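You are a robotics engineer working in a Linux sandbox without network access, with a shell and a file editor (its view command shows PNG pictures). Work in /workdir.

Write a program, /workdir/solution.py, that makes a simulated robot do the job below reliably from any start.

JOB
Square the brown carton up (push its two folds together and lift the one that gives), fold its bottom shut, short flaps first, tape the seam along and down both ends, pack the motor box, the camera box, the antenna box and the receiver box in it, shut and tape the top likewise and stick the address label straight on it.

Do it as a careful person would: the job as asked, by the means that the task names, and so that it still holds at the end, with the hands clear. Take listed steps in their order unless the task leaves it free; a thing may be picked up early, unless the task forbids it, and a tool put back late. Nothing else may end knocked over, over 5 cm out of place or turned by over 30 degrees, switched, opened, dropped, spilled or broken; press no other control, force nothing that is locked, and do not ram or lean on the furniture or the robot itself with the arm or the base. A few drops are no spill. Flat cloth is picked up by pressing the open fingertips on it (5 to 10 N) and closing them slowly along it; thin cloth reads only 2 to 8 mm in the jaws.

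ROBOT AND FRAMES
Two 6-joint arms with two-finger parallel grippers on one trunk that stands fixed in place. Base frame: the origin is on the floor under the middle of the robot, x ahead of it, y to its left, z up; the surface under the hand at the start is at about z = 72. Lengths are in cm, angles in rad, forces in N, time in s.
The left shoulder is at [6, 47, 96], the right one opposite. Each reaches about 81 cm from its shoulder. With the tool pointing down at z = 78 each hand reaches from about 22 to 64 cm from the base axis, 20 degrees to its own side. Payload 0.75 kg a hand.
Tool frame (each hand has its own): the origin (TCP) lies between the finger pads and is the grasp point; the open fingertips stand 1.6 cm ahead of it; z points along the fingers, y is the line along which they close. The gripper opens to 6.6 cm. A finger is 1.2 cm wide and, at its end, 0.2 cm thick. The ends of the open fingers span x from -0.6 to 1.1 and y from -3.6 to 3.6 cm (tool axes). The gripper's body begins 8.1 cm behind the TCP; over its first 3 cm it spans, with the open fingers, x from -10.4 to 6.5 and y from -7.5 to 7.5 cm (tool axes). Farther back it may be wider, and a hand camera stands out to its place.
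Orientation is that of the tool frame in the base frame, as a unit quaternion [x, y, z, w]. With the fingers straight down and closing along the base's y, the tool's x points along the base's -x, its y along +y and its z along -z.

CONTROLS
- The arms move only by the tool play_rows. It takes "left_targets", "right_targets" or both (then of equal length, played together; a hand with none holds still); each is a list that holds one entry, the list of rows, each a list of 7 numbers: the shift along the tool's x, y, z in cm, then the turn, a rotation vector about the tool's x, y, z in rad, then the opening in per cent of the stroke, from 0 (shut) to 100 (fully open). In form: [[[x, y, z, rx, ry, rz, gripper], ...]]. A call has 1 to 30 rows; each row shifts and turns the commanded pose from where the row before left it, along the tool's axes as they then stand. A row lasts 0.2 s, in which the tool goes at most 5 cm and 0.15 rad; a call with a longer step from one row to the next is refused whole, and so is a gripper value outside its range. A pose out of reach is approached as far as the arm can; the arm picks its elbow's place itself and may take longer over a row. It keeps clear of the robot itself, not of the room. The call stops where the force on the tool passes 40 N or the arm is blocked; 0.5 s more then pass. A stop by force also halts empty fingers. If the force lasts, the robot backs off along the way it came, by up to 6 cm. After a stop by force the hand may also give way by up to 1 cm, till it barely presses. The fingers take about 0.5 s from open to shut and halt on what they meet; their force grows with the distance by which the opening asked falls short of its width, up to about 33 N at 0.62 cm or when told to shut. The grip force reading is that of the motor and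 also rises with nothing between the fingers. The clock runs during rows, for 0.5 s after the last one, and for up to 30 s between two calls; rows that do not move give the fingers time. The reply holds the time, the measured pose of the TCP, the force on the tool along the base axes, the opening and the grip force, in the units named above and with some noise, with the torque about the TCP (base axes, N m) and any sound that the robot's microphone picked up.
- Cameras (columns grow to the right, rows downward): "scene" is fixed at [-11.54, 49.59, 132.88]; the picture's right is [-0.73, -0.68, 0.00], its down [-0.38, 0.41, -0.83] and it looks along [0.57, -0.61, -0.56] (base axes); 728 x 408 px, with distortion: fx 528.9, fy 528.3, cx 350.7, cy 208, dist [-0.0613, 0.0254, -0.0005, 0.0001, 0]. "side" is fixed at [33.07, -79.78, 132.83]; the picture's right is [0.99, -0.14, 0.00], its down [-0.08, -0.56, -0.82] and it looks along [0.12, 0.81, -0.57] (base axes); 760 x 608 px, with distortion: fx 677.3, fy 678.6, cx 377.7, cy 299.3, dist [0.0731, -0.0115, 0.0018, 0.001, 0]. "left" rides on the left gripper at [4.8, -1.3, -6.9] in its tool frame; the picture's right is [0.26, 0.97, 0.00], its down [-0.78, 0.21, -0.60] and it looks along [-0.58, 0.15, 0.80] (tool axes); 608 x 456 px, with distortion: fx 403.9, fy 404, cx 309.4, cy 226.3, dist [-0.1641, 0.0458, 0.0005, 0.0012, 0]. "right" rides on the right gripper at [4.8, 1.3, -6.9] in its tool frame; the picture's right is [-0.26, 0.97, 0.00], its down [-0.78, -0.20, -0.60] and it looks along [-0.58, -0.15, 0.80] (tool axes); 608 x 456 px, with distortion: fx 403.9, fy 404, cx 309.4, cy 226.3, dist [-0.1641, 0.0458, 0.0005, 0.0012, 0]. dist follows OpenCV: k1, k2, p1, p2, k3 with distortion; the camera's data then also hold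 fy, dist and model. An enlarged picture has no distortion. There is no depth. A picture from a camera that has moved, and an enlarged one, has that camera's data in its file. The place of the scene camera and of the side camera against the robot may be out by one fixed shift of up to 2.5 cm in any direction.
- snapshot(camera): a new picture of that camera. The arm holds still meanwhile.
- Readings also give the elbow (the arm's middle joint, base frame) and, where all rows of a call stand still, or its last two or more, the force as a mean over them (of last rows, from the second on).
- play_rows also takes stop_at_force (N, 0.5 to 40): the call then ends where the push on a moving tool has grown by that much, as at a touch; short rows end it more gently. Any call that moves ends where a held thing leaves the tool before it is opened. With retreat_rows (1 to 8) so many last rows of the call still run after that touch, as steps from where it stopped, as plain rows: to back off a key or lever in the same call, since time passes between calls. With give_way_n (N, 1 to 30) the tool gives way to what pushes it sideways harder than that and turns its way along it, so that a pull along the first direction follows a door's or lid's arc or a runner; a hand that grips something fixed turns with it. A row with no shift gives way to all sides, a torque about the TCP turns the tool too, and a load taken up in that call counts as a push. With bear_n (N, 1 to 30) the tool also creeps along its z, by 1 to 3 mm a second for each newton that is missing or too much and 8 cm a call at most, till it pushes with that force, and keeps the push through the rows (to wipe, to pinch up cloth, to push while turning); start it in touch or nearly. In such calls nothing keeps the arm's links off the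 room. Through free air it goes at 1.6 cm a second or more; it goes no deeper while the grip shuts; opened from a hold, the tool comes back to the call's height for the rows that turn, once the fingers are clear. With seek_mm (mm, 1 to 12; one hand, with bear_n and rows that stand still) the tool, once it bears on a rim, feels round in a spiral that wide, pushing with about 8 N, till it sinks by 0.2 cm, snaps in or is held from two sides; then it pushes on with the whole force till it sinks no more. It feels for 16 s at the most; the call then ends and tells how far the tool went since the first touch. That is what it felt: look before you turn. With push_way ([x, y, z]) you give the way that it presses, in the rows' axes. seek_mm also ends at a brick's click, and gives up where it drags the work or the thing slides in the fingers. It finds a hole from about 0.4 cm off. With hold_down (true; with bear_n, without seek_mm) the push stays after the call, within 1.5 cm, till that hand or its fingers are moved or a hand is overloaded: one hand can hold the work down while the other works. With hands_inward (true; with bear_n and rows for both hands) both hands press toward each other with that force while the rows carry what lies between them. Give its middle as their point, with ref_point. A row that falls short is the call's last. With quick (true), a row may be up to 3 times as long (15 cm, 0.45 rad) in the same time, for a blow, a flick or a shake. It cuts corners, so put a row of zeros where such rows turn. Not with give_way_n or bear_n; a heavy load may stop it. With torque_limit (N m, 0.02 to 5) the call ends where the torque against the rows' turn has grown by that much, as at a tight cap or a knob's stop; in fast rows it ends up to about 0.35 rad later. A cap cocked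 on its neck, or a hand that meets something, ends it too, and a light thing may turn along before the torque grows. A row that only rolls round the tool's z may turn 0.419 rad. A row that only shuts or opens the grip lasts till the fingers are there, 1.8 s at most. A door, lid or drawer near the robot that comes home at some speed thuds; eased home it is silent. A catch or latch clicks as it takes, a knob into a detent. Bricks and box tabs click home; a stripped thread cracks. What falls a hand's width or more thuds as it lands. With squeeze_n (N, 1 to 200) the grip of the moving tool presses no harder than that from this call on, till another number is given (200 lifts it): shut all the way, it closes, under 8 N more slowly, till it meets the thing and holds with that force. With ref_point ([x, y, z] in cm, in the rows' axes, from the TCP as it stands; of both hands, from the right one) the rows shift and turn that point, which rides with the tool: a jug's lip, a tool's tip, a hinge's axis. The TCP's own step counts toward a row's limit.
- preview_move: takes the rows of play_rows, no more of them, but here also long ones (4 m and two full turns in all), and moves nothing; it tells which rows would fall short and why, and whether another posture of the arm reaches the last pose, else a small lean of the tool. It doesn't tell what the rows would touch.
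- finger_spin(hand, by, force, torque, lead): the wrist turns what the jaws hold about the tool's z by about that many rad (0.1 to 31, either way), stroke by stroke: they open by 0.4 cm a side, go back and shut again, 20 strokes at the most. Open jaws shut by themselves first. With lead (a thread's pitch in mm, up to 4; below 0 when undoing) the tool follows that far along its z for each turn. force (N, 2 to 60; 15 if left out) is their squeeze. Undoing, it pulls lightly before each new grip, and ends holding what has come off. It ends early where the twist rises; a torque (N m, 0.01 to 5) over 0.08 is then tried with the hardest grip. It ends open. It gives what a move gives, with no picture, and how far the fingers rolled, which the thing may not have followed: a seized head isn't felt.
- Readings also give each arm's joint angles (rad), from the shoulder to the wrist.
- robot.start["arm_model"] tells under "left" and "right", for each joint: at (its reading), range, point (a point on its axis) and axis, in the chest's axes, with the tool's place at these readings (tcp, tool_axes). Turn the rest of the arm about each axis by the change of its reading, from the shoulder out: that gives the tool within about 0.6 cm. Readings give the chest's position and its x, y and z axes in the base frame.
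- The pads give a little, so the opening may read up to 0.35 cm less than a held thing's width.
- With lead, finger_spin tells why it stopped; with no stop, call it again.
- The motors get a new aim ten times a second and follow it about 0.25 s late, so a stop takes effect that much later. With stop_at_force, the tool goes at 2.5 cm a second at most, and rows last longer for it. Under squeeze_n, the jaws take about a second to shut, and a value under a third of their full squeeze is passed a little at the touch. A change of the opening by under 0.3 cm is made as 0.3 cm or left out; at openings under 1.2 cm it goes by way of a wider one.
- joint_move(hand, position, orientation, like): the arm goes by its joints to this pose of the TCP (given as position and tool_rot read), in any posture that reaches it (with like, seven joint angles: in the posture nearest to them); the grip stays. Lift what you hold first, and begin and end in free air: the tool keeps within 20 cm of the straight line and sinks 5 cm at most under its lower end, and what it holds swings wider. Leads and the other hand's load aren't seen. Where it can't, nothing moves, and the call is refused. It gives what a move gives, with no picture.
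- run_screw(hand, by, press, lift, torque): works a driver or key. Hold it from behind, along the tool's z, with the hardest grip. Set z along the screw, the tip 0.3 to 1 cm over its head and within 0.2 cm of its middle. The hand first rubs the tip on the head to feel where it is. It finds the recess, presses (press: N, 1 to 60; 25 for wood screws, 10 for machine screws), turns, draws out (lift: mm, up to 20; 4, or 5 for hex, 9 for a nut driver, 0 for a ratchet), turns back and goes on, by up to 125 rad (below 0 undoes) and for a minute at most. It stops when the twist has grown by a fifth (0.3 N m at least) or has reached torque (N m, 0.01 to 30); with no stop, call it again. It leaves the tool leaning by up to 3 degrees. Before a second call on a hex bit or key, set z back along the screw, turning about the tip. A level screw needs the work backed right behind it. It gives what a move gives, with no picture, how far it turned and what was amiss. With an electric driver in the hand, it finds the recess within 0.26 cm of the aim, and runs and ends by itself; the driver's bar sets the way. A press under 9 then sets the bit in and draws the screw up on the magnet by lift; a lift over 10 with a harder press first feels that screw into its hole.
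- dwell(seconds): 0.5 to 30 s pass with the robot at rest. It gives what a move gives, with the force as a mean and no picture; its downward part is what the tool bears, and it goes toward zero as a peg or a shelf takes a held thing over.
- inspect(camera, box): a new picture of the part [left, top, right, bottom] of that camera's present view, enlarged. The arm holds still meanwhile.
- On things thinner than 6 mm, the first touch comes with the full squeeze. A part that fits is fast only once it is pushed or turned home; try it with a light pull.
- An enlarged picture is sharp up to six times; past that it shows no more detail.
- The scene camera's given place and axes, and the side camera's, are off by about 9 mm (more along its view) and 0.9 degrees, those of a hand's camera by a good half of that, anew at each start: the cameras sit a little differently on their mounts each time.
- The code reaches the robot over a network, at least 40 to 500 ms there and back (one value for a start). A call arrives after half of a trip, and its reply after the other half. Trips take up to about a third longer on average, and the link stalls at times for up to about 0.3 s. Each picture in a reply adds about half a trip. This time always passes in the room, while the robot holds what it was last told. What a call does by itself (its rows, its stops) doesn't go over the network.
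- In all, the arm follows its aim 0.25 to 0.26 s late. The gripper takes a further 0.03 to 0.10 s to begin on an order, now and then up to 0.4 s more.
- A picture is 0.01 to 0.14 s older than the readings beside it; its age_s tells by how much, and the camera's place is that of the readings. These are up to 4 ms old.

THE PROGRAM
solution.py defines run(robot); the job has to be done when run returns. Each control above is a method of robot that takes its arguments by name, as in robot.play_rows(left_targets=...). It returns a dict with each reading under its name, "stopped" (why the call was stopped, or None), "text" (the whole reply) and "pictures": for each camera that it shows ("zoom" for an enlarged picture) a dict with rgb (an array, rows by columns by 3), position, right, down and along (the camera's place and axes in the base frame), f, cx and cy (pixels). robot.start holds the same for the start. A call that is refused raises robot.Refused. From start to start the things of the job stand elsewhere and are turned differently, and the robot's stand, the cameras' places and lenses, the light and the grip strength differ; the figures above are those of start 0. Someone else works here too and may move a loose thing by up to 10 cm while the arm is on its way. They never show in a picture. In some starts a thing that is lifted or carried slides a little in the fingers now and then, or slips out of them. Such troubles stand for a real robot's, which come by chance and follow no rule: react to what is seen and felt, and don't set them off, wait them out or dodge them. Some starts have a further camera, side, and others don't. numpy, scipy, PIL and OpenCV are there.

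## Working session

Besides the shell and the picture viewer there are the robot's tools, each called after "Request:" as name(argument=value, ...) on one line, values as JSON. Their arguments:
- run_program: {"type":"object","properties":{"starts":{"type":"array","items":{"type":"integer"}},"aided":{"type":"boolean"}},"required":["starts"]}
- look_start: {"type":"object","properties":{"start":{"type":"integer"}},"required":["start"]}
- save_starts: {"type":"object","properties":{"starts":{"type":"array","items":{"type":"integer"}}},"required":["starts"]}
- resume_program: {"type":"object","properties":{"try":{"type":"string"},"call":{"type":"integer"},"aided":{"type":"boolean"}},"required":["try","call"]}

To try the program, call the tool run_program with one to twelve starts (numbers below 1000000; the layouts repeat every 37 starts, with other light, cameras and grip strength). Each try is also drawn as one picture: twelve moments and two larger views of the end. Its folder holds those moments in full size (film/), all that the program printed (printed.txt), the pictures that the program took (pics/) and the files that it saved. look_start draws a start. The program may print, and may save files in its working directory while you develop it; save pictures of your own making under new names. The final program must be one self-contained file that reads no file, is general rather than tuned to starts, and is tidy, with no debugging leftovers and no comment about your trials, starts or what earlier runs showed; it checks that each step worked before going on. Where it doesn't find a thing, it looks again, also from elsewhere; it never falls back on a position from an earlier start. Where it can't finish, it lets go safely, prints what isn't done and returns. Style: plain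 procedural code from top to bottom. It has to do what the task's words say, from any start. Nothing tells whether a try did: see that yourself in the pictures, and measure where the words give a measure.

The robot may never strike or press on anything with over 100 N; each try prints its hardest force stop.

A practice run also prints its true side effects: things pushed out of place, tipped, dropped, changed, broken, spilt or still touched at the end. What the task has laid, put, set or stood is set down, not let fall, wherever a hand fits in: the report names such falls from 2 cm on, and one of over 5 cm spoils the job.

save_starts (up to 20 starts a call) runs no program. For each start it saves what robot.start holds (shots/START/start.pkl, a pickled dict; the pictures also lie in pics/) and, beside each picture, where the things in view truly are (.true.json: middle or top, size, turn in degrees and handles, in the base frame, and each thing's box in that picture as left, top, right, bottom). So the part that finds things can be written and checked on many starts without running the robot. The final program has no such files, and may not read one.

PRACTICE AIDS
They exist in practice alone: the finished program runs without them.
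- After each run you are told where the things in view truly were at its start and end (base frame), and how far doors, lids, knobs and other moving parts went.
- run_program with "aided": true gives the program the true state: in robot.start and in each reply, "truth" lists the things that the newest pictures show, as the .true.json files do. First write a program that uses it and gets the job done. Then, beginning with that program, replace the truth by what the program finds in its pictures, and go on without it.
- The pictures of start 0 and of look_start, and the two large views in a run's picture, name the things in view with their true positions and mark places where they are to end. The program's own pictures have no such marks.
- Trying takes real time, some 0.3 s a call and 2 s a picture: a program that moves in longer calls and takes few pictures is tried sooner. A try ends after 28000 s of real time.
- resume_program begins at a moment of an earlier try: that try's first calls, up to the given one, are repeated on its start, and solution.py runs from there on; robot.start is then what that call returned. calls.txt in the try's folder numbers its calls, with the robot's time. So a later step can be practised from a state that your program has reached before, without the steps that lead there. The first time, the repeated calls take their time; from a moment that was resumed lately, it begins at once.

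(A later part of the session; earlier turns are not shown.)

```bash
cd /workdir && cat src/7_turn.py src/8_flaps.py
```

```text
# ---------------------------------------------------------------- turning the carton

def choose_bench():
    """The place of the table where the standing carton and both hands have the most room."""
    u, options = -Y, []
    swept = np.vstack([(15.5 * CIRCLE + Z * z) @ frame(u, Z).T + 17 * Z for z in (-11.6, -6, 0, 6, 11.6)] + [14 * CIRCLE + Z * z for z in (1, 7)])
    for foot in (vec(x, y, TABLE) for x in np.arange(37, 42) for y in range(-17, -7)):
        rooms = [clearance(hand, [clamp_pose(hand, foot + 6.7 * Z, u, roll, 13, back) for back in (0, 3)], 0, ("carton",))
                 for hand in HANDS for roll in (5, 80)]
        options.append((min(gap(foot + swept, ("table", "carton")), *rooms, 2.2) - 0.1 * abs(foot[0] - 39.5) - 0.05 * abs(foot[1] + 10), foot))
    JOB["bench"] = max(options, key=lambda option: option[0])[1]


def check_clamp():
    print('   span', norm(pose("left")[0] - pose("right")[0]))
    if abs(norm(pose("left")[0] - pose("right")[0]) - LENGTH) > 1.6:
        raise Trouble("the hands do not hold the carton")


def roll_carton(hang, **changes):
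    """Give the carton a quarter roll away from the robot and set it on the bench.

    The shut hands clamp its end walls at `hang` from its middle, as it is to end: just above its centre of weight.
    """
    carton = JOB["carton"]
    rolled = {**carton, **changes, **dict(x=JOB["bench"][0], y=JOB["bench"][1], yaw=-90, lying=not carton["lying"], shear=90)}
    start = carton_frame(carton)[0] + turn(Z, carton["yaw"] + 90) @ turn(Y, -90) @ hang
    end, shares, force = carton_frame(rolled)[0] + hang, np.linspace(0, 1, 9), 10 if rolled["under"] else 7

    def seam(k):
        return heading(carton["yaw"] - k * (carton["yaw"] + 90))

    def hold(hand, way, k, height=None, back=0.0):
        (roll, by, tilt), point = way, start + k * (end - start)
        point[2] = height or point[2]
        return clamp_pose(hand, point, seam(k), roll + k * by, tilt, back)

    def merit(hand, way):
        ends = [[hold(hand, way, k), hold(hand, way, k, back=3), hold(hand, way, k, point[2] + 5, 3)] for k, point in enumerate((start, end))]
        rooms = [clearance(hand, poses, 0, ("carton",)) for poses in (*ends, [hold(hand, way, k, 89) for k in shares[::2]])]
        return min(*rooms, 1.8) - 0.003 * way[0] - 0.03 * (90 - way[1]) - 0.02 * way[2]

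    def stage(k, height=None, back=0.0, pushing=0):
        return {hand: at(*hold(hand, ways[hand], k, height, back), 0, -SIDE[hand] * pushing * seam(k)) for hand in HANDS}

    options = list(itertools.product((0, 12, 25), (90, 78, 65, 50), (3, 8, 13)))
    ways = {hand: max(options, key=partial(merit, hand)) for hand in HANDS}
    print('   ways', ways, [merit(hand, ways[hand]) for hand in HANDS])
    if min(merit(hand, ways[hand]) for hand in HANDS) < -1.5:
        raise Trouble("the hands have no room to roll the carton")
    reach(stage(0, start[2] + 5, 3))
    move(stage(0, back=2.4))
    settle(*HANDS)
    move(stage(0), *[stage(0, pushing=force)] * 3, stage(0, start[2] + 1.5, pushing=force), speed=0.6)
    check_clamp()
    set_carton(**rolled)
    JOB["rolled"] = True
    move(*[stage(k, 89, pushing=force) for k in shares], stage(1, end[2] + 1.2, pushing=force), speed=1.5, swing=0.1)
    check_clamp()
    move(*[stage(1, pushing=force)] * 2, *[stage(1)] * 2, stage(1, back=2), speed=0.6)
    move(stage(1, back=3), stage(1, end[2] + 5, 4))


def find_rolled_carton(views, radius):
    """Find the carton near the bench, lying or standing, whichever fits the pictures better."""
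    fits = []
    for lying in (False, True):
        set_carton(x=JOB["bench"][0], y=JOB["bench"][1], yaw=-90, lying=lying, shear=90)
        fits += [JOB["carton"]] if find_carton((), views, radius) and abs(JOB["carton"]["yaw"] + 90) < 45 else []
    print('   lying', [(carton["lying"], carton["match"]) for carton in fits])
    set_carton(**max(fits, key=lambda carton: carton["match"], default={}))
    return bool(fits)


def stand_up():
    """Stand the carton on the bench with the flaps up that are to be folded next; one that is not yet taped is squared first."""
    for _ in range(4):
        if "rolled" in JOB:
            locate("carton", find_rolled_carton, HANDS, JOB["bench"] + 12 * Z, 42, -Y)
        if not JOB["carton"]["lying"]:
            return
        if JOB["carton"]["under"]:
            roll_carton(1.4 * Z)
        else:
            square_up()
            roll_carton(0.3 * Z)
    raise Trouble("the carton does not roll over")


def corner_hold(hand, point, yaw, skew, tilt, back, force, lead):
    """A hand astride one of two opposite upright edges; `yaw` is the seam's way to the left and `skew`, 1 or -1, picks the diagonal."""
    s, corner, bisector = SIDE[hand], turn(Z, yaw) @ vec(LENGTH, skew * BREADTH, 0) / 2, yaw + 45 * skew
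    facing = (bisector + 95) / 2
    inward = s * heading(facing)
    tip = point - s * (corner - 2 * heading(2 * bisector - facing)) - (0.4 + back) * inward
    return at(tip, frame(inward * cos(tilt) - Z * sin(tilt), np.cross(Z, inward)), 4, s * force * turn(Z, -lead) @ unit(corner))


def twist_carton(by, force):
    """Slide the standing carton to the bench while turning it by as much of an angle as one hold allows.

    Between two holds it stands farther from the robot's deck, if there is room.
    """
    middle, yaw, goal = carton_frame(JOB["carton"])[0], JOB["carton"]["yaw"], JOB["bench"]
    holds = []
    for skew in (1, -1):
        diagonal = 102 + wrap(yaw + 34.6 * skew - 102, 180)
        if 44 < diagonal < 160:
            holds.append((np.clip(by, 48 - diagonal, 158 - diagonal), diagonal - 34.6 * skew, skew))
    step, start, skew = min(holds, key=lambda hold: abs(by - hold[0]))
    if abs(by - step) > 7:
        places = np.linspace(vec(39.5, -10, TABLE), goal, 6)
        goal = next((place for place in places if gap(place + 14 * CIRCLE + 4 * Z, ("table", "carton")) > 1.5), goal)
    shares = np.linspace(0, 1, 12)

    def hold(hand, tilts, k, back=0.0, force=0.0, rise=0.0):
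        point = middle + (3 + rise) * Z + k * (goal - middle) * (1, 1, 0)
        return corner_hold(hand, point, start + k * step, skew, np.interp(k, (0, 1), tilts), back, force, np.clip(k * step, -12, 12))

    def merit(hand, tilts):
        poses = [hold(hand, tilts, *place)[:2] for place in [(0, 4, 0, 5), (0, 3), *zip(shares), (1, 3), (1, 4, 0, 5)]]
        clear = clearance(hand, poses, 4, ("carton",))
        if clear < 0.5:
            return clear - 9
        return min(0.25, *[ease(hand, inverse(hand, *target)) for target in poses]) - 0.001 * abs(tilts[0] - tilts[1]) - 0.001 * tilts[0]

    tilts = {hand: max(itertools.product((30, 40, 50, 60, 70), repeat=2), key=partial(merit, hand)) for hand in HANDS}

    def stage(*place):
        return {hand: hold(hand, tilts[hand], *place) for hand in HANDS}

    reach(stage(0, 4, 0, 5))
    move(stage(0, 2.5))
    settle(*HANDS, within=0.3)
    move(stage(0), *[stage(0, 0, force)] * 2, speed=0.7)
    move(*[stage(k, 0, force) for k in shares], speed=1.4)
    move(stage(1)); twlog('eased', start + step)
    move(stage(1, 3), speed=1.4)
    move(stage(1, 4, 0, 5))
    set_carton(x=goal[0], y=goal[1], yaw=yaw + step)


def centre_carton(*free):
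    """Look at the standing carton, and bring it to the bench with u to the right if it is not there; returns its middle and u."""
    for _ in range(7):
        middle, u = locate_carton(*free)
        off = wrap(-90 - JOB["carton"]["yaw"] - 30) + 30
        bench, force = JOB["bench"], 9 if JOB["carton"]["under"] else 5
        if abs(off) < 7 and norm((middle - bench)[:2]) < 1.8:
            return middle, u
        twist_carton(off, force)
    raise Trouble("the carton does not turn into place")


def swap_ends():
    """Name the carton's ends the other way round, so that centring it turns it half round."""
    carton = JOB["carton"]
    set_carton(yaw=carton["yaw"] - 180, **{flap: carton[other] for flap, other in zip(FLAPS, FLAPS[2:] + FLAPS[:2])})


def turn_over():
    """Turn the carton from its taped bottom up to its open top up."""
    if not JOB["carton"]["under"]:
        centre_carton()
        roll_carton(vec(-1.1, 0, 0.3), **{**UNFOLDED, "under": 90})
    stand_up()
# ---------------------------------------------------------------- the flaps

def flap_axes(outward, angle):
    """The way along a flap from its hinge and the normal of its outer face."""
    return Z * cos(angle) - outward * sin(angle), outward * cos(angle) + Z * sin(angle)


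def spring(stiffness, angle, lever):
    """The force with which a flap that is folded for the first time pushes back."""
    return stiffness * np.radians(0.425 * abs(angle) + 5.4) / lever


def short_flap_stage(middle, u, angle, off=0.0, rise=0.0):
    """Each hand's inner finger on a short flap; past the level, the outer finger closes on the wall and pinches the fold."""
    v, stage = np.cross(Z, u), {}
    opening = OPEN if angle <= 90 else np.clip(4.8 * sin(angle) - 0.3 * cos(angle) + np.interp(angle, (100, 125), (1.6, 0.3)), 1.2, OPEN)
    force = spring(50, angle, 4.8) if angle > -5 and not off else 0
    for hand in HANDS:
        along, normal = flap_axes(SIDE[hand] * u, angle)
        tip = middle + SIDE[hand] * (11.2 + opening / 2) * u + 3.5 * v + (5.25 + rise) * Z + 4.8 * along + (0.3 + off) * normal
        stage[hand] = at(tip, frame(v * sin(25) - Z * cos(25), -u), opening, -force * (normal if angle < 90 else Z * sin(angle)))
    return stage


def fold_short_flaps(middle, u):
    """Fold both short flaps right in, so that they spring back to about level."""
    stage = partial(short_flap_stage, middle, u)
    reach(stage(-20, 2, 2))
    move(stage(-20, 1))
    settle(*HANDS)
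    move(*[stage(angle) for angle in range(-17, 169, 5)], *[{hand: at(*target[:2], 0, NONE) for hand, target in stage(175).items()}] * 4)
    move(*[{hand: at(opening=4.6, push=NONE) for hand in HANDS}] * 3)
    move(stage(100, 1), stage(60, 3), stage(60, 3, 8), speed=1.5)
    set_carton(left=95, right=95)


def long_flap_target(hand, top, u, way, angle, opening, moment=0.0, off=0.0, rise=0.0):
    """A hand that comes down along the seam and bends its long flap inward (way 1) or outward (-1) with a fingertip.

    Open, it stands astride the flap. The two hands push in one line, so that the carton neither slides nor twists.
    """
    outward, inward = SIDE[hand] * np.cross(Z, u), -SIDE[hand] * u
    along, normal = flap_axes(way * outward, way * angle)
    tip = 7.65 * outward + 5.4 * along
    if way * angle < 0:
        tip, normal = 7.65 * outward + LONG_FLAP * along - 2.2 * Z, way * outward
    tip += (0.4 + off) * normal - way * opening / 2 * outward + (0.4 - np.interp(angle, (20, 60), (0, 1)) * (opening > 0)) * inward + rise * Z
    return at(top + tip, frame((0.8 + 0.15 * way) * inward - Z, outward), opening, -moment / 5.4 * normal)


def bend_long_flaps(top, u, end, astride=True):
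    """Bend both long flaps at once to an angle; they spring back about half way."""
    way, starts = np.sign(end), vec(JOB["carton"]["near"], JOB["carton"]["far"])

    def stage(share, moment=0.0, off=0.0, rise=0.0):
        angles = starts + share * (end - starts)
        openings = np.interp(way * angles, (5, 35), (4.6, 2.5)) * astride
        return {hand: long_flap_target(hand, top, u, way, angle, opening, moment, off, rise) for hand, angle, opening in zip(HANDS, angles, openings)}

    reach(stage(0, 0, 1.7, 6))
    move(stage(0, 0, 1.7), speed=1.5)
    settle(*HANDS, within=0.3)
    for k in range(4): move(*[stage(share, np.interp(share, (0, 0.3, 0.9, 1), (0, 25, 33, 33 if astride else 48))) for share in np.linspace(k/4, (k+1)/4, 6)], speed=1); flog(end)
    move(stage(0.9), stage(0.55, 0, 0.5), stage(0.5, 0, 0.8, 6), speed=1.2)
    set_carton(near=0.55 * end, far=0.55 * end)


def lift_off(hand, by):
    tip = aim(hand)[0]
    move({hand: at(tip + 0.5 * Z, push=NONE)}, {hand: at(tip + by)}, speed=2)


def fold_flaps():
    """Fold the short flaps and then the long ones, till the pictures show all four folded."""
    for _ in range(6):
        middle, u = centre_carton(*FLAPS)
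        near, right, far, left = (JOB["carton"][flap] for flap in FLAPS)
        if min(near, far) > 39:
            return
        if min(left, right) < 60 and max(near, far) < 20:
            fold_short_flaps(middle, u)
        elif min(near, far) < 18:
            bend_long_flaps(middle + 5.5 * Z, u, 60)
        else:
            bend_long_flaps(middle + 5.5 * Z, u, 90, astride=False)
    raise Trouble("the flaps do not stay folded")


def hold_flaps(top, u):
    """Press both long flaps down near the left end, with one of the left hand's fingers on each."""
    tool, point = frame(u - Z, -np.cross(Z, u)), top - 8 * u
    reach({"left": at(point + 9 * Z, tool, OPEN)})
    go("left", point + 5 * Z)
    settle("left")
    move({"left": at(point + 3 * Z, push=-3 * Z)}, *[{"left": at(point + 0.2 * Z, opening=5, push=-16 * Z)}] * 2, speed=0.7)
    set_carton(near=90, far=90)
    if not -1.3 < (pose("left")[0] - top)[2] < 1.2:
        raise Trouble("the long flaps do not lie flat")
```

```bash
cd /workdir && cat src/9a_pack.py src/9b_label.py; cat dev/r dev/mk dev/harness.py dev/lg; ls dev
```

```text
# ---------------------------------------------------------------- packing

PACKING = {"motor box": (2.2, -3.5), "camera box": (2.3, 3.4), "antenna box": (-5.7, -3.4), "receiver box": (-4.9, 2.6)}
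FLOOR = TABLE + 0.8


def pack_box(name):
    """Set a box down in its corner of the carton; the hand leans toward the middle, where there is room for it."""
    middle, u = centre_carton(*FLAPS)
    if max(JOB["carton"]["near"], JOB["carton"]["far"]) > -18:
        bend_long_flaps(middle + 5.5 * Z, u, -72)
        middle, u = centre_carton(*FLAPS)
    (along, across), size, v = PACKING[name], vec(*BOXES[name][1]), np.cross(Z, u)
    views = locate_box(name, ["right"])
    grasps = [(Z * max(size[2] - 1.8, 0.9) - (abs(along) - np.clip(abs(along), 2.5, 3.3)) * end * X, frame(-Z, -end * Y)) for end in (1, -1)]
    opening = min(size[1] + 2.2, OPEN)

    def merit(grasp):
        poses = [above(*box_pose(JOB[name], *grasp), rise) for rise in (0, 6)]
        clear = min(clearance("right", poses, opening, (name, "deck")), 1)
        return clear if clear < 0 else clear + min(ease("right", inverse("right", *poses[0])), 0.5) - 0.1 * poses[0][1][0, 0]

    tip, tool = max(grasps, key=merit)
    take_box(name, views, "right", tip, tool, opening)
    axes = turn(u, 12.5 * np.sign(across)) @ turn(Z, bearing(along * tool[0, 0] * u))
    foot = vec(*middle[:2], FLOOR + 0.11 * size[1]) + along * u + across * v
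    tip, tool = foot + axes @ tip, axes @ tool
    reach({"right": at(tip + 21 * Z, tool)})
    go("right", tip + 12 * Z)
    settle("right")
    go("right", tip + 2 * Z, speed=1.5)
    go("right", tip - 0.2 * Z, speed=0.6)
    check_hold("right", name)
    if (pose("right")[0] - tip)[2] > 1:
        go("right", tip + 21 * Z, speed=2)
        raise Trouble(f"something is in the way of the {name}")
    release("right", size[1] + 1)
    JOB[name] = foot, bearing(u)
    go("right", tip + 8 * Z, speed=2)
    total, count = agreement([picture("right")], [(BOXES[name][0], [corners(block(foot + size[2] / 2 * Z, turn(Z, bearing(u)), size))])])
    go("right", tip + 19 * Z)
    print('   in carton', total / (count + 1), count)
    if total <= -0.6 * count:
        raise Trouble(f"the {name} is not to be seen in the carton")


# ---------------------------------------------------------------- the label

def label_pose(middle, yaw, pitch, skew, roll, back=0.0):
    """The left hand's pinch on the near end of a label, which slopes away from it by `pitch`."""
    tool = turn(Z, yaw) @ turn(Y, pitch) @ turn(Z, skew) @ frame(X, roll * Z)
    return middle - 3.3 * heading(yaw) - back * unit(tool[:, 2] * (1, 1, 0)), tool


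def label_place(side):
    """Where the leaflet shows the label: in the middle of one of the top's long flaps."""
    middle, axes = carton_frame(JOB["carton"])
    return middle + axes @ vec(0, 3.6 * side, TOP)


def best_pinch():
    """The roomiest way to take the label and lay it on: (merit, pitch at the feeder, side of the seam, pitch there, skew, roll)."""
    options = []
    for skew, roll in itertools.product((0, -20, 20, -40, 40, -60, 60), (1, -1)):
        def taking(pitch):
            poses = [label_pose(JOB["label"][0] + rise * Z, JOB["label"][1], pitch, skew, roll, back) for back, rise in ((0, 0), (3, 0), (4, 6))]
            return min(clearance("left", poses, 2.6, ("label", "feeder")), clearance("left", poses[1:], 2.6, ("label",)), 2) - 0.03 * pitch

        def laying(way):
            poses = [label_pose(label_place(way[0]) + rise * Z, JOB["carton"]["yaw"], way[1], skew, roll, back) for back, rise in ((0, 2), (4, 2), (0, 8))]
            return min(clearance("left", poses, 0, ()), 1.2) - 0.02 * way[1]

        pitch, way = max((13, 22, 32), key=taking), max(itertools.product((-1, 1), (25, 35, 45)), key=laying)
        options.append((taking(pitch) + laying(way) - 0.015 * abs(skew), pitch, *way, skew, roll))
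    print('   pinch', max(options))
    return max(options)


def push_carton_aside():
    """Push the shut carton a little to the right, away from the feeder."""
    middle, u = carton_frame(JOB["carton"])[0], heading(JOB["carton"]["yaw"])
    tip, tool = clamp_pose("left", middle + 3 * Z, u, 0, 10, 2.5)
    reach({"left": at(tip + 5 * Z, tool, OPEN)})
    move({"left": at(tip)}, {"left": at(tip + 7 * u, push=3 * u)}, {"left": at(tip + 4 * u, push=NONE)}, speed=1.2)
    shift("left", 5 * Z - u)
    set_carton(x=middle[0] + 4.5 * u[0], y=middle[1] + 4.5 * u[1])


def take_label():
    """Pinch the end of the label that stands out of the feeder and peel it off."""
    def hold(back, rise=0.0):
        return label_pose(JOB["label"][0] + rise * Z, JOB["label"][1], pitch, *pinch[2:], back)

    for pushes_left in (2, 1, 0):
        locate_carton()
        place = JOB["label"][0]
        locate("label", lambda views, radius: find_label(views, place, radius, 0.8), ["left"], place, 30)
        merit, pitch, *pinch = best_pinch()
        if merit > 1.6 or not pushes_left:
            break
        push_carton_aside()
    reach({"left": at(*hold(4, 6), 2.6)})
    go("left", *hold(3))
    settle("left")
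    go("left", *hold(0), speed=0.7)
    settle("left")
    grip("left", 0, 4)
    shift("left", 6 * Z - 4 * heading(JOB["label"][1]), speed=0.7)
    WORLD.pop("label", None)
    ARM["left"]["load"] = skin((-1.5, -3, -4), (7.5, 3, 0), 2) @ turn(Z, JOB["label"][1]).T @ aim("left")[1]
    JOB["pinch"] = pinch
    shift("left", 4 * Z); lab('taken')


def find_laid_label(slope, views, radius):
    """Find the label on the carton, and by what angle it is askew; its left end is raised by a slope."""
    def sheet(x, y, yaw):
        return corners(block((x, y, TABLE + HEIGHT + CARD + 4.5 * sin(slope)), turn(Z, yaw) @ turn(Y, slope), (9, 6, 0.05)))

    patch = sheet(*label_place(JOB["pinch"][0])[:2], JOB["carton"]["yaw"])
    if not busy("left") and not find_carton((), [{**view, "hidden": view["hidden"] | cover(view, [patch], 10)} for view in views], radius):
        return False
    place, yaw, top = label_place(JOB["pinch"][0]), JOB["carton"]["yaw"], corners(WORLD["carton"][0])[1::2]
    found, _ = fit(views, lambda *x: [("white", [sheet(*x)]), ("brown", [top])], (*place[:2], yaw), (1, 1, 6))
    total, count = agreement(views, [("white", [sheet(*found)])])
    JOB["laid"] = vec(*found[:2], place[2]), found[2] - yaw
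    print('   laid', JOB['laid'][0] - place, JOB['laid'][1], total / (count + 100))
    return total > 0.2 * (count + 100) and norm(JOB["laid"][0] - place) < 3.5


def sees_laid_label(slope):
    try:
        locate("label", partial(find_laid_label, slope), [hand for hand in HANDS if not busy(hand)], label_place(JOB["pinch"][0]), 40, -Y)
    except Trouble:
        return False
    return True


def dab(before, point):
    """Hop from one point of the label to the next with the right hand's fingertips, and press there."""
    hovers = [{"right": at(place + 1.5 * Z, push=NONE)} for place in (before, point)]
    move(*hovers, *[{"right": at(point, push=-12 * Z)}] * 3, speed=1)


def press_label(points, opening):
    """Press the label down at one point after another, and stay on the last."""
    u = heading(JOB["carton"]["yaw"])
    reach({"right": at(points[0] + 5 * Z, frame(-u * sin(14) - Z * cos(14), np.cross(Z, u)), opening)})
    go("right", points[0] + 1.5 * Z)
    settle("right")
    for before, point in zip(points[:1] + points, points):
        dab(before, point)


def lay_label():
    """Lay the label on the top and straighten it; the right hand holds it down while the left one comes off its glue."""
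    def hold(rise, back=0.0):
        return label_pose(place + rise * Z, yaw, *pinch, back)

    _, u = locate_carton()
    side, *pinch = JOB["pinch"]
    place, yaw = label_place(side), bearing(u)
    reach({"left": at(*hold(8))})
    ARM["left"]["load"] = np.zeros((1, 3))
    for tries_left in (2, 1, 0):
        go("left", *hold(5.4))
        settle("left")
        go("left", *hold(1.4), speed=0.7); lab('down')
        laid, askew = JOB["laid"] if sees_laid_label(12) else (label_place(side), 0)
        if (abs(askew) < 4 and norm(laid - label_place(side)) < 1.4) or not tries_left:
            break
        shift("left", 4 * Z, speed=1)
        place, yaw = place + label_place(side) - laid, yaw - askew
    press_label([laid + 3.2 * u, laid + 0.6 * u], 0); lab('pressed')
    release("left", 0.8)
    go("left", *hold(1.6, 4), speed=0.5)
    shift("left", 8 * Z - 7 * u)
    dab(laid + 0.6 * u, laid - 3.2 * u)
    lift_off("right", 5 * Z); lab('free')


def stick_label():
    """Bring the label onto the carton, press all of it down, and see that it lies straight."""
    if not busy("left") and not ("pinch" in JOB and sees_laid_label(0)):
        take_label()
    if busy("left"):
        lay_label()
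    if not sees_laid_label(0):
        raise Trouble("the label is not on the carton")
    laid, way = JOB["laid"][0], heading(JOB["carton"]["yaw"] + JOB["laid"][1])
    for opening, end in ((0, 3), (3.6, -3.4)):
        press_label([laid + along * way for along in (end, 0, -end)], opening)
        lift_off("right", 5 * Z)
    lab('end')
    if not sees_laid_label(0) or abs(JOB["laid"][1]) > 10:
        raise Trouble("the label does not lie straight on the carton")
#!/bin/bash
# r [ck [stop]] : build the whole-job dev version; FILM="name:rows ..." films steps
cd /workdir; python3 - "$@" > dev/m0.py <<'P'
import sys,os
a=sys.argv[1:]+['','']
print("def main(robot):")
for f in os.environ.get('FILM','').split(): print("    filmed(%r,%s)"%tuple(f.split(':')))
print("    DEV['loud']=%r; whole(robot,%r,%r)"%(bool(os.environ.get('LOUD')),a[0] if a[0] not in('','-') else None,a[1] or None))
P
dev/mk dev/m0.py
#!/bin/bash
cd /workdir; (for f in $(ls src/[0-9]*.py | LC_ALL=C sort); do cat $f; done; if [ -n "$1" ]; then cat dev/harness.py "$@"; fi) > solution.py; python3 -c "import ast;ast.parse(open('solution.py').read())"; date +%H:%M:%S


# ================= development harness
import pickle, time, traceback
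np.set_printoptions(precision=2,suppress=True,linewidth=200)
DEV=dict(T={},n=0,views=[],fresh={},t0=time.time())
def _note(r):
    DEV['fresh']={t['name']:t for t in r.get('truth') or []}
    for n,t in DEV['fresh'].items(): DEV['T'][n]=dict(t,at=r.get('time_s',LINK.get('reply',{}).get('time_s',0)))
class Spy:
    def __init__(s,robot): s.robot=robot; s.start=robot.start; s.Refused=robot.Refused; _note(robot.start)
    def __getattr__(s,name):
        f=getattr(s.robot,name)
        def g(**k):
            DEV['n']+=1; t0=time.time(); r=f(**k); _note(r)
            if time.time()-t0>60:
                print('SLOW call',DEV['n'],name,'%.0f s'%(time.time()-t0)); DEV['slow']=DEV.get('slow',0)+time.time()-t0; DEV['troubles'].append('slow@%d'%DEV['n'])
                if DEV['slow']>400: raise SystemExit('SLOW')
            for l in r.get('text','').split('\n'):
                if l.startswith('heard'): print('     ',r.get('time_s'),l[:90])
            if r.get('stopped'): print('     ',r['time_s'],'STOP',r['stopped'])
            return r
        return g
_picture=picture
def picture(hand):
    v=_picture(hand)
    d={k:x for k,x in v.items() if k in('hand','lens','read','eye','axes','arms')}
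    d.update(jpg=cv2.imencode('.png',v['rgb'])[1],hid=np.packbits(v['hidden']),truth=dict(DEV['T']),fresh=list(DEV['fresh']),t=LINK['reply']['time_s'],n=DEV['n'],
             q={h:read_joints(h) for h in HANDS},w={h:width(h) for h in HANDS},ARM={h:dict(ARM[h]) for h in HANDS},WORLD=dict(WORLD),tag=DEV.get('tag'),job={k:x for k,x in JOB.items()})
    pickle.dump(d,open('view_%04d.pkl'%DEV['n'],'wb'))
    return v
def checkpoint(name):
    pickle.dump(dict(ARM=ARM,WORLD=WORLD,JOB=JOB,reply={k:v for k,v in LINK['reply'].items() if k!='pictures'},n=DEV['n'],T=DEV['T']),open(f'ck_{name}.pkl','wb'))
    print(f'CHECKPOINT {name} call {DEV["n"]} t={LINK["reply"]["time_s"]} real={time.time()-DEV["t0"]:.0f}')
def restore(robot,path):
    c=pickle.load(open('/workdir/runs/'+path,'rb')); WORLD.clear(); ARM.update(c['ARM']); WORLD.update(c['WORLD']); JOB.update(c['JOB']); DEV.update(n=c['n'],T=c['T'])
    LINK.update(robot=Spy(robot),reply=c['reply'],heard=[]); k=JOB.get('carton',{})
    for h in HANDS: ARM[h].setdefault('holds',None)
    d=max(norm(np.subtract(robot.start[h+'_position'],c['reply'][h+'_position'])) for h in HANDS)
    if d>1: raise SystemExit('REPLAY DIVERGED %.1f'%d)
    if 'short' in k: k.update(left=k['short'],right=k.pop('short'),near=k['long'],far=k.pop('long'))
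def show(tag,*hs):
    r=LINK['reply']
    for h in hs or HANDS:
        p=pose(h)[0]; print(f"   {tag} t={r['time_s']} {h[0]} p={p.round(1)} p-aim={p-aim(h)[0]} lag={(lag(h)*1000).round().astype(int)} F={np.round(r[h+'_contact_force'])} w={width(h)}")
def spy(cam='scene'):
    LINK['robot'].snapshot(camera=cam)
def angles():
    T=DEV['T']; ab={'left':'L','right':'R','front':'F','back':'B','bottom':'b','top':'t','wall':'W','flap':''}; now=LINK['reply']['time_s']
    c=T.get('brown carton',{})
    print('   carton',c.get('centre'),c.get('yaw'),c.get('tilt'),' '.join(''.join(ab[w] for w in n.split()[2:])+('=%g' if t['at']>=now-0.5 else '~%g')%t['now'] for n,t in sorted(T.items()) if 'now' in t and n.startswith('brown') and ('top' if JOB['carton']['under'] else 'bottom') in n))
def now(): return LINK['reply']['time_s']
def _watch(fn,key,truth,period,off=lambda t:0,dyaw=0):
    f=globals()[fn]
    def g(*a):
        t0=time.process_time(); ok=f(*a); k=key or a[0]; t=DEV['T'].get(truth or k)
        if not ok: print('    ',now(),fn,k,'NOT FOUND q=%.2f'%DEV.get('q',9))
        elif t: print('    ',now(),k,'err',(JOB[k][0]-t['centre']-off(t))[:2].round(1),'yaw %.1f'%wrap(JOB[k][1]-t['yaw']-dyaw,90 if k=='motor box' else period),'q=%.2f'%DEV.get('q',9),'cpu %.1f'%(time.process_time()-t0),'' if (truth or k) in DEV['fresh'] else '(old)')
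        return ok
    globals()[fn]=g
_fit=fit
def fit(*a,**k):
    r=_fit(*a,**k); DEV['q']=r[1]; return r
_watch('find_box',None,None,180); _watch('find_flat_carton','flat carton','brown carton',360,lambda t:7.6*heading(t['yaw']))
_watch('find_label','label','address label',360,dyaw=90); _watch('find_gun','gun','red tape gun',360)
_fc=find_carton
def find_carton(*a):
    t0=time.process_time(); ok=_fc(*a); c=JOB['carton']; t=DEV['T'].get('brown carton'); m,ax=carton_frame(c); e=''
    if t and 'brown carton' in DEV['fresh']:
        fronts=[m+sg*(BREADTH/2-0.18)*(ax@heading(c['shear'])) for sg in(1,-1)]; e=min((f-t['centre'] for f in fronts),key=norm).round(1); e=f"err {e} yaw {wrap(c['yaw']-t['yaw'],180):.1f}"
    print('    ',now(),'carton','' if ok else 'NOT FOUND',' '.join('%s %.1f'%(k,c[k]) for k in('x','y','yaw')),*('%s%.0f'%(k[0].upper(),c[k]) for k in a[0]),e,'q=%.2f cpu %.1f'%(DEV['q'],time.process_time()-t0)); return ok
MOCK=__import__('os').getcwd()=='/tmp/mock'
_print=print; _log=open('log.txt','w',buffering=1); DEV.update(depth=0,seen={},skip=None,troubles=[],stop=None,ck=None)
def print(*a,**k):
    _print(*a,file=_log,**k)
    if MOCK or DEV.get('loud'): _print(*a)
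_run,_attempt,_connect=run,attempt,connect
class Enough(Exception): pass
def attempt(step,*a):
    if DEV['depth'] or step is let_go: return _attempt(_noting(step),*a) if step is not let_go else _attempt(step,*a)
    n=step.__name__; DEV['seen'][n]=DEV['seen'].get(n,0)+1; tag=n+str(DEV['seen'][n])
    if DEV['skip']:
        if DEV['skip']!=tag and not (n=='park_box' and DEV['skip'].startswith(n)): return
        DEV['skip']=None; restore(LINK['robot'].robot,DEV['ck'])
    elif DEV['stop']==tag: raise Enough()
    else: checkpoint(tag)
    DEV['depth']+=1; DEV['step']=tag
    try: return _attempt(_noting(step),*a)
    finally:
        DEV['depth']-=1
        if 'carton' in JOB and not MOCK: angles()
def _noting(step):
    def f(*a):
        try: return step(*a)
        except (Trouble,LINK['robot'].Refused) as e:
            tb=traceback.extract_tb(e.__traceback__); DEV['troubles'].append('%s@%d %s: %s'%(DEV['step'],DEV['n'],'>'.join(x.name for x in tb[2:5]),str(e)[:60]))
            print('TROUBLE',now(),'call',DEV['n'],' > '.join('%s:%d'%(x.name,x.lineno) for x in tb[1:]),e)
            if not MOCK: spy(); show('at')
            raise
    f.__name__=step.__name__; return f
def connect(robot):
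    if DEV['ck']: restore(robot,DEV['ck'])
    else: _connect(Spy(robot))
def whole(robot,ck=None,stop=None):
    DEV.update(ck=ck,skip=ck and ck.split('/ck_')[1][:-4],stop=stop); _run(robot); checkpoint('end')
def run(robot):
    try: main(robot)
    except Enough: checkpoint(DEV['stop'])
    except Exception:
        e=traceback.format_exc(); print(e); _print(e[-500:])
    _print('END',DEV.get('step'),'t',LINK['reply']['time_s'],'calls',DEV['n'],'real %.0f'%(time.time()-DEV['t0']),*['\n '+t for t in DEV['troubles'][:6]])
if __import__('os').getcwd()=='/tmp/mock':
    def locate(name,find,hands,point,far,line=None):
        postures={hand: ARM[hand]["q"] if hand in hands or busy(hand) else REST for hand in HANDS}
        for hand in hands:
            q,eye=viewpoint(hand,point,far,postures[OTHER[hand]],[],line)
            if q is None: print('MOCK: no viewpoint',name,hand)
            else: postures[hand]=q
        travel({hand: (q, OPEN) for hand, q in postures.items() if not busy(hand)})
        if name=='carton' and JOB.get('carton',{}).get('shear',0)>80: set_carton(shear=90)
        return []
    def settle(*a,**k): pass
    def learn(hand): pass
    def spy(cam=0): pass
    def angles(): pass
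    def check_hold(*a): pass
def true_carton():
    t=DEV['T']['brown carton']; c=JOB['carton']; m,ax=carton_frame(c); yaw=c['yaw']+wrap(t['yaw']-c['yaw'],180); u=heading(yaw); v=np.cross(Z,u)
    return min((np.array(t['centre'])+sg*7.65*v for sg in(1,-1)),key=lambda p:norm(p-m)),u,v
def see(tag):
    spy(); t=DEV['T']['red tape gun']; c=np.array(t['centre']); d=c-t['handles'][0]; tip,tool=pose('right'); old='' if 'red tape gun' in DEV['fresh'] else 'OLD'
    if 'hung' in JOB and ARM['right']['load'] is not None:
        gz=unit(np.cross(d,tool[:,1])); gx=turn(gz,-10.3)@unit(d); gy=np.cross(gz,gx); P=c+14.4*gx-5.05*gy; l=gx@tool; s=''
        if 'carton' in JOB: M,u,v=true_carton(); r=P-M-5.5*Z; s='uvz %s'%vec(r@u,r@v,r[2]).round(1)
        print('  %s t=%s roller'%(tag,now()),s,'swivel %.1f (%.1f) play %.1f'%(np.degrees(np.arctan2(l[0],l[2])),JOB['hung'][0],np.degrees(np.arcsin(l[1]))),'off model',((P-tip)@tool-ARM['right']['point']).round(1),'F',np.round(LINK['reply']['right_contact_force']),'w',width('right'),'grip',LINK['reply']['right_grasp_force'],old)
    else: print('  ',tag,'gun',t['centre'],t['yaw'],t.get('tilt'),old)
def tapes():
    for n,t in DEV['T'].items():
        if 'tape' in n and n!='red tape gun': print('   TAPE',{k:x for k,x in t.items() if k!='box'})
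if __import__('os').getcwd()=='/tmp/mock':
    def find_gun(*a): return True
    def find_box(*a): return True
    def find_label(*a): return True
    def picture(h): return {}
    def measure_gun(): note_gun(float(__import__('os').environ.get('SW',-6)),1.8,0.9)
    def check_gun(): pass
    def see(t): pass
    def pose(hand): return aim(hand)
def log():
    if __import__('os').getcwd()=='/tmp/mock': return
    spy(); M,u,v=true_carton(); print('   M',M,'yaw %.0f'%bearing(u),'tilt',DEV['T']['brown carton']['tilt'],*[f"{h[0]} uvz={((pose(h)[0]-M)@np.column_stack([u,v,Z])).round(1)} err={(pose(h)[0]-aim(h)[0]).round(1)}" for h in HANDS])
def gunlog(tag):
    if __import__('os').getcwd()=='/tmp/mock': return
    spy(); t=DEV['T']['red tape gun']; tip,tool=pose('right'); print('  ',tag,'handle in tool',((np.array(t['handles'][0])-tip)@tool).round(1),'centre',((np.array(t['centre'])-tip)@tool).round(1),'c',t['centre'],'yaw',t['yaw'],'tilt',t.get('tilt'),'w',width('right'),'err',(tip-aim('right')[0]).round(1),'F',np.round(LINK['reply']['right_contact_force']),'' if 'red tape gun' in DEV['fresh'] else 'OLD')
def boxes():
    if __import__('os').getcwd()=='/tmp/mock': return
    M,u,v=true_carton()
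    for n in BOXES:
        t=DEV['T'][n]; print('   ',n,((np.array(t['centre'])-M)@np.column_stack([u,v,Z])+(0,0,M[2]-BOXES[n][1][2]/2)).round(1),'yaw %.0f'%wrap(t['yaw']-bearing(u),180),'tilt',t.get('tilt'),'' if n in DEV['fresh'] else 'OLD',end=';')
    print()
def lab(tag):
    if __import__('os').getcwd()=='/tmp/mock': return
    spy(); t=DEV['T']['address label']; M,u,v=true_carton(); ax=np.column_stack([u,v,Z])
    print('   label',tag,((np.array(t['centre'])-M)@ax).round(1),'askew %.0f'%wrap(t['yaw']+90-bearing(u),180),'tilt',t.get('tilt'),t.get('foot_top_z'),'left tip',((pose('left')[0]-M)@ax).round(1),'M',M.round(1),'' if 'address label' in DEV['fresh'] else 'OLD')
if __import__('os').getcwd()=='/tmp/mock':
    def sees_laid_label(slope): JOB["laid"]=label_place(JOB["pinch"][0]),0; return True
    def agreement(*a): return 1,1
def twlog(tag,plan):
    if __import__('os').getcwd()=='/tmp/mock': return
    spy(); t=DEV['T']['brown carton']; u=heading(t['yaw']); d=lambda f:f('left')[0]-f('right')[0]; m=lambda f:(f('left')[0]+f('right')[0])/2
    print('   tw',tag,'plan %.1f'%plan,'true-plan %.1f'%wrap(t['yaw']-plan,180),'hands-aim %.1f'%wrap(bearing(d(pose))-bearing(d(aim))),'span %.1f'%(norm(d(pose))-norm(d(aim))),'mid err',(m(pose)-m(aim)).round(1),'mid',m(pose).round(1),'true',(t['centre']+7.65*np.cross(u,Z)).round(1))
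def flog(tag):
    if MOCK: return
    spy(); M,u,v=true_carton(); print('  ',tag,*[f"{h[0]} err={((pose(h)[0]-aim(h)[0])@np.column_stack([u,v,Z])).round(1)}" for h in HANDS],end=''); angles()
_play=play
def play(tracks,**o):
    k=DEV.get('film')
    if not k or MOCK or o: return _play(tracks,**o)
    n=max(len(t) for t in tracks.values())
    for i in range(0,n,k):
        _play({h:t[i:i+k] or t[-1:] for h,t in tracks.items()}); T=DEV['T']
        if ARM['right']['holds']==('gun',): see('f%d'%DEV['n']); continue
        spy(); c=T['brown carton']
        print('   film',DEV['n'],c['centre'],c['yaw'],c['tilt'],'S',T.get('brown carton right wall',{}).get('now'),*[f"{h[0]} {pose(h)[0].round(1)} e{(pose(h)[0]-aim(h)[0]).round(1)}" for h in HANDS])
def filmed(name,k):
    f=globals()[name]
    def g(*a,**kw):
        DEV['film']=k
        try: return f(*a,**kw)
        finally: DEV['film']=0
    g.__name__=name; globals()[name]=g
_travel=travel
def travel(g):
    k=DEV.get('film'); DEV['film']=0
    try: return _travel(g)
    finally: DEV['film']=k
_settle=settle
def settle(*a,**kw):
    k=DEV.get('film'); DEV['film']=0
    try: return _settle(*a,**kw)
    finally: DEV['film']=k
#!/bin/bash
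# lg RUN [from [to]] : compact log
f=$(ls -d /workdir/runs/$1*)/log.txt
awk -v a="${2:-CHECKPOINT}" -v b="${3:-NEVERMATCH}" '$0~a&&!on{on=1} on&&$0~b{exit} on' $f | grep -v "^   at t=" | sed -E 's/^ +//; s/ +/ /g; s/ cpu [0-9.]+//' | cut -c1-${W:-170}
b
ba.py
ba2.py
ba3.py
base.py
bench.py
camfit.py
design.py
e1.py
e10.py
e11.py
e12.py
e13.py
e14.py
e15.py
e16.py
e17.py
e18.py
e19.py
e2.py
e20.py
e21.py
e22.py
e23.py
e24.py
e25.py
e26.py
e27.py
e28.py
e29.py
e3.py
e30.py
e31.py
e32.py
e33.py
e34.py
e35.py
e36.py
e37.py
e4.py
e5.py
e6.py
e7.py
e8.py
e9.py
geo.py
guns.pkl
gv.py
harness.py
hf.py
kp.py
lay.py
ld.py
lg
lib0.py
lib1.py
m0.py
m1.py
m2.py
m3.py
m4.py
m5.py
m6.py
m7.py
m8.py
mk
mock.py
mont.py
ov.py
plot.py
r
sc.py
sh.py
sv.py
t1.py
t10.py
t11.py
t12.py
t13.py
t14.py
t15.py
t16.py
t17.py
t18.py
t19.py
t2.py
t20.py
t21.py
t22.py
t23.py
t24.py
t3.py
t4.py
t5.py
t6.py
t7.py
t8.py
t9.py
top.py
tp
tv.py
views.py
vw.py
```

```bash
cd /workdir && grep -n "BOXES *=" -A4 src/3_things.py; W=200 dev/lg 127_start23 | head -40; cat dev/bench.py | head -40; cat dev/ld.py
```

```text
3:BOXES = {"motor box": ("blue box", (5.2, 5.2, 4.0)), "camera box": ("yellow box", (5.6, 4.4, 3.6)),
4-         "antenna box": ("green box", (9.2, 3.8, 2.8)), "receiver box": ("red box", (6.6, 4.4, 2.4))}
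5-LENGTH, BREADTH, HEIGHT, CARD, TOP = 22.74, 15.66, 10.1, 0.36, 5.3
6-SHORT_FLAP, LONG_FLAP = 6.84, 7.6
7-FLAPS = ("near", "right", "far", "left")
CHECKPOINT look_round1 call 0 t=0.0 real=0
34.0 label err [-0. 0.4] yaw 0.5 q=0.90 
34.0 gun err [ 0.4 -0.1] yaw 0.6 q=0.71 (old)
34.0 flat carton err [0.2 0.3] yaw 1.0 q=0.98 
34.0 motor box err [0. 0.1] yaw 2.2 q=0.41 
34.0 camera box err [-0.1 -0.1] yaw 0.2 q=0.69 
34.0 antenna box err [-0.2 0.1] yaw 0.7 q=0.59 
34.0 receiver box err [0.1 0.3] yaw -0.4 q=0.70 
CHECKPOINT park_box1 call 25 t=34.0 real=134
61.6 receiver box err [0. 0.] yaw 0.1 q=0.73 
68.7 receiver box err [0.1 0.3] yaw 0.1 q=0.79 
CHECKPOINT park_box2 call 40 t=85.6 real=176
91.2 antenna box err [0.1 0.4] yaw 0.3 q=0.79 
95.6 find_box antenna box NOT FOUND q=0.05
TROUBLE 95.6 call 44 park_box:1149 > take_box:1095 the antenna box is no longer where it was
park box: the antenna box is no longer where it was
104.1 antenna box err [-0.1 0.2] yaw 1.1 q=0.80 
TROUBLE 104.1 call 50 park_box:1148 no hand can get at the antenna box
park box: no hand can get at the antenna box
115.7 antenna box err [-0.2 0.1] yaw 1.0 q=0.78 
TROUBLE 115.7 call 56 park_box:1148 no hand can get at the antenna box
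park box: no hand can get at the antenna box
127.0 antenna box err [-0.2 0.2] yaw 0.5 q=0.68 
TROUBLE 127.0 call 62 park_box:1148 no hand can get at the antenna box
park box: no hand can get at the antenna box
Stopped, because no hand can get at the antenna box. Not done: finding the things, squaring the carton up, folding its bottom shut, taping the bottom, packing the boxes, shutting the top, taping the t
CHECKPOINT end call 66 t=136.2 real=245
from ld import *
def world(s):
    T=things(s); WORLD.clear(); JOB.clear(); WORLD["table"] = [block((0, 0, TABLE - 20), np.eye(3), (400, 400, 40))]; WORLD["deck"] = [block((DECK_FRONT - 25, 0, DECK - 10), np.eye(3), (50, 130, 20))]
    for h in HANDS: ARM[h]=dict(load=None,q=REST,opening=OPEN,push=NONE,holds=None,point=NONE)
    t=T['address label']; x,y=t['centre'][:2]; yaw=t['yaw']+90
    WORLD['label']=placed(x,y,LABEL_HEIGHT,yaw,[((0,0,0),(9,6,0.05))]); WORLD['feeder']=placed(x,y,LABEL_HEIGHT,yaw,[((3.8, 0, -3.75), (12, 11.8, 7.5))]); JOB['label']=vec(x,y,LABEL_HEIGHT),yaw
    if 'red tape gun' in T: t=T['red tape gun']; WORLD['gun']=gun_parts(vec(*t['centre']),turn(Z,t['yaw']))
    return T
if __name__=='__main__':
    B={}
    for s in range(37): world(s); choose_bench(); B.setdefault(tuple(JOB['bench'][:2].astype(int).tolist()),[]).append(s)
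    print(B)
"load the sources as one namespace: from ld import *"
import glob,pickle,json,sys,time
for _f in sorted(glob.glob('/workdir/src/[0-9]*.py')): exec(compile(open(_f).read(),_f,'exec'),globals())
np.set_printoptions(precision=2,suppress=True,linewidth=200)
def things(s):
    T={}
    for f in sorted(glob.glob(f'/workdir/shots/{s}/pics/*.true.json')):
        for t in json.load(open(f))['things']: T[t['name']]=t
    return T
class Still:
    def __init__(s,r): s.start=r
    def snapshot(s,camera): return s.start
def plates(c):
    out=[]
    for f in carton_faces(c):
        a,b=f[1]-f[0],f[3]-f[0]; ax=np.column_stack([unit(a),unit(b),unit(np.cross(a,b))]); out.append(block(f.mean(0),ax,(norm(a),norm(b),0.36)))
    return out
PN=['Nw','Nf','Nu','Rw','Rf','Ru','Fw','Ff','Fu','Lw','Lf','Lu']; BN=['f-','f+','rail','lens','D405','wrist','arm','load']
def touch(hand,tip,tool,opening,c,skip=1.5):
    ARM.setdefault(hand,dict(load=None)); q=inverse(hand,tip,tool)
    if q is None: return 'None'
    best=[]
    for n,part in zip(BN,body(hand,q,opening)):
        if n[0]=='f': part=part[(tip-part)@tool[:,2]>skip]
        best+=[(distance(part,p).min(),n,m) for p,m in zip(plates(c),PN)]
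    f=min(b for b in best if b[1][0]=='f'); r=min(b for b in best if b[1][0]!='f')
    return 'e%.2f q6 %.1f %s/%s %.1f %s/%s %.1f'%(ease(hand,q),q[5],f[1],f[2],f[0],r[1],r[2],r[0])
def report(tag,stage,c,skip=1.5):
    qs={h:inverse(h,*stage[h][:2]) for h in stage}
    t=[touch(h,*stage[h][:2],stage[h][2] or 0,c,skip) for h in stage]
    print(tag,' | '.join(t),'| apart %.1f'%apart(qs,{h:stage[h][2] or 0 for h in HANDS}) if len(qs)==2 and all(q is not None for q in qs.values()) else '')
def CART(x=39.5,y=-10,yaw=-90,**k): return {**dict(x=x,y=y,yaw=yaw,lying=False,shear=90,**UNFOLDED),**k}
```

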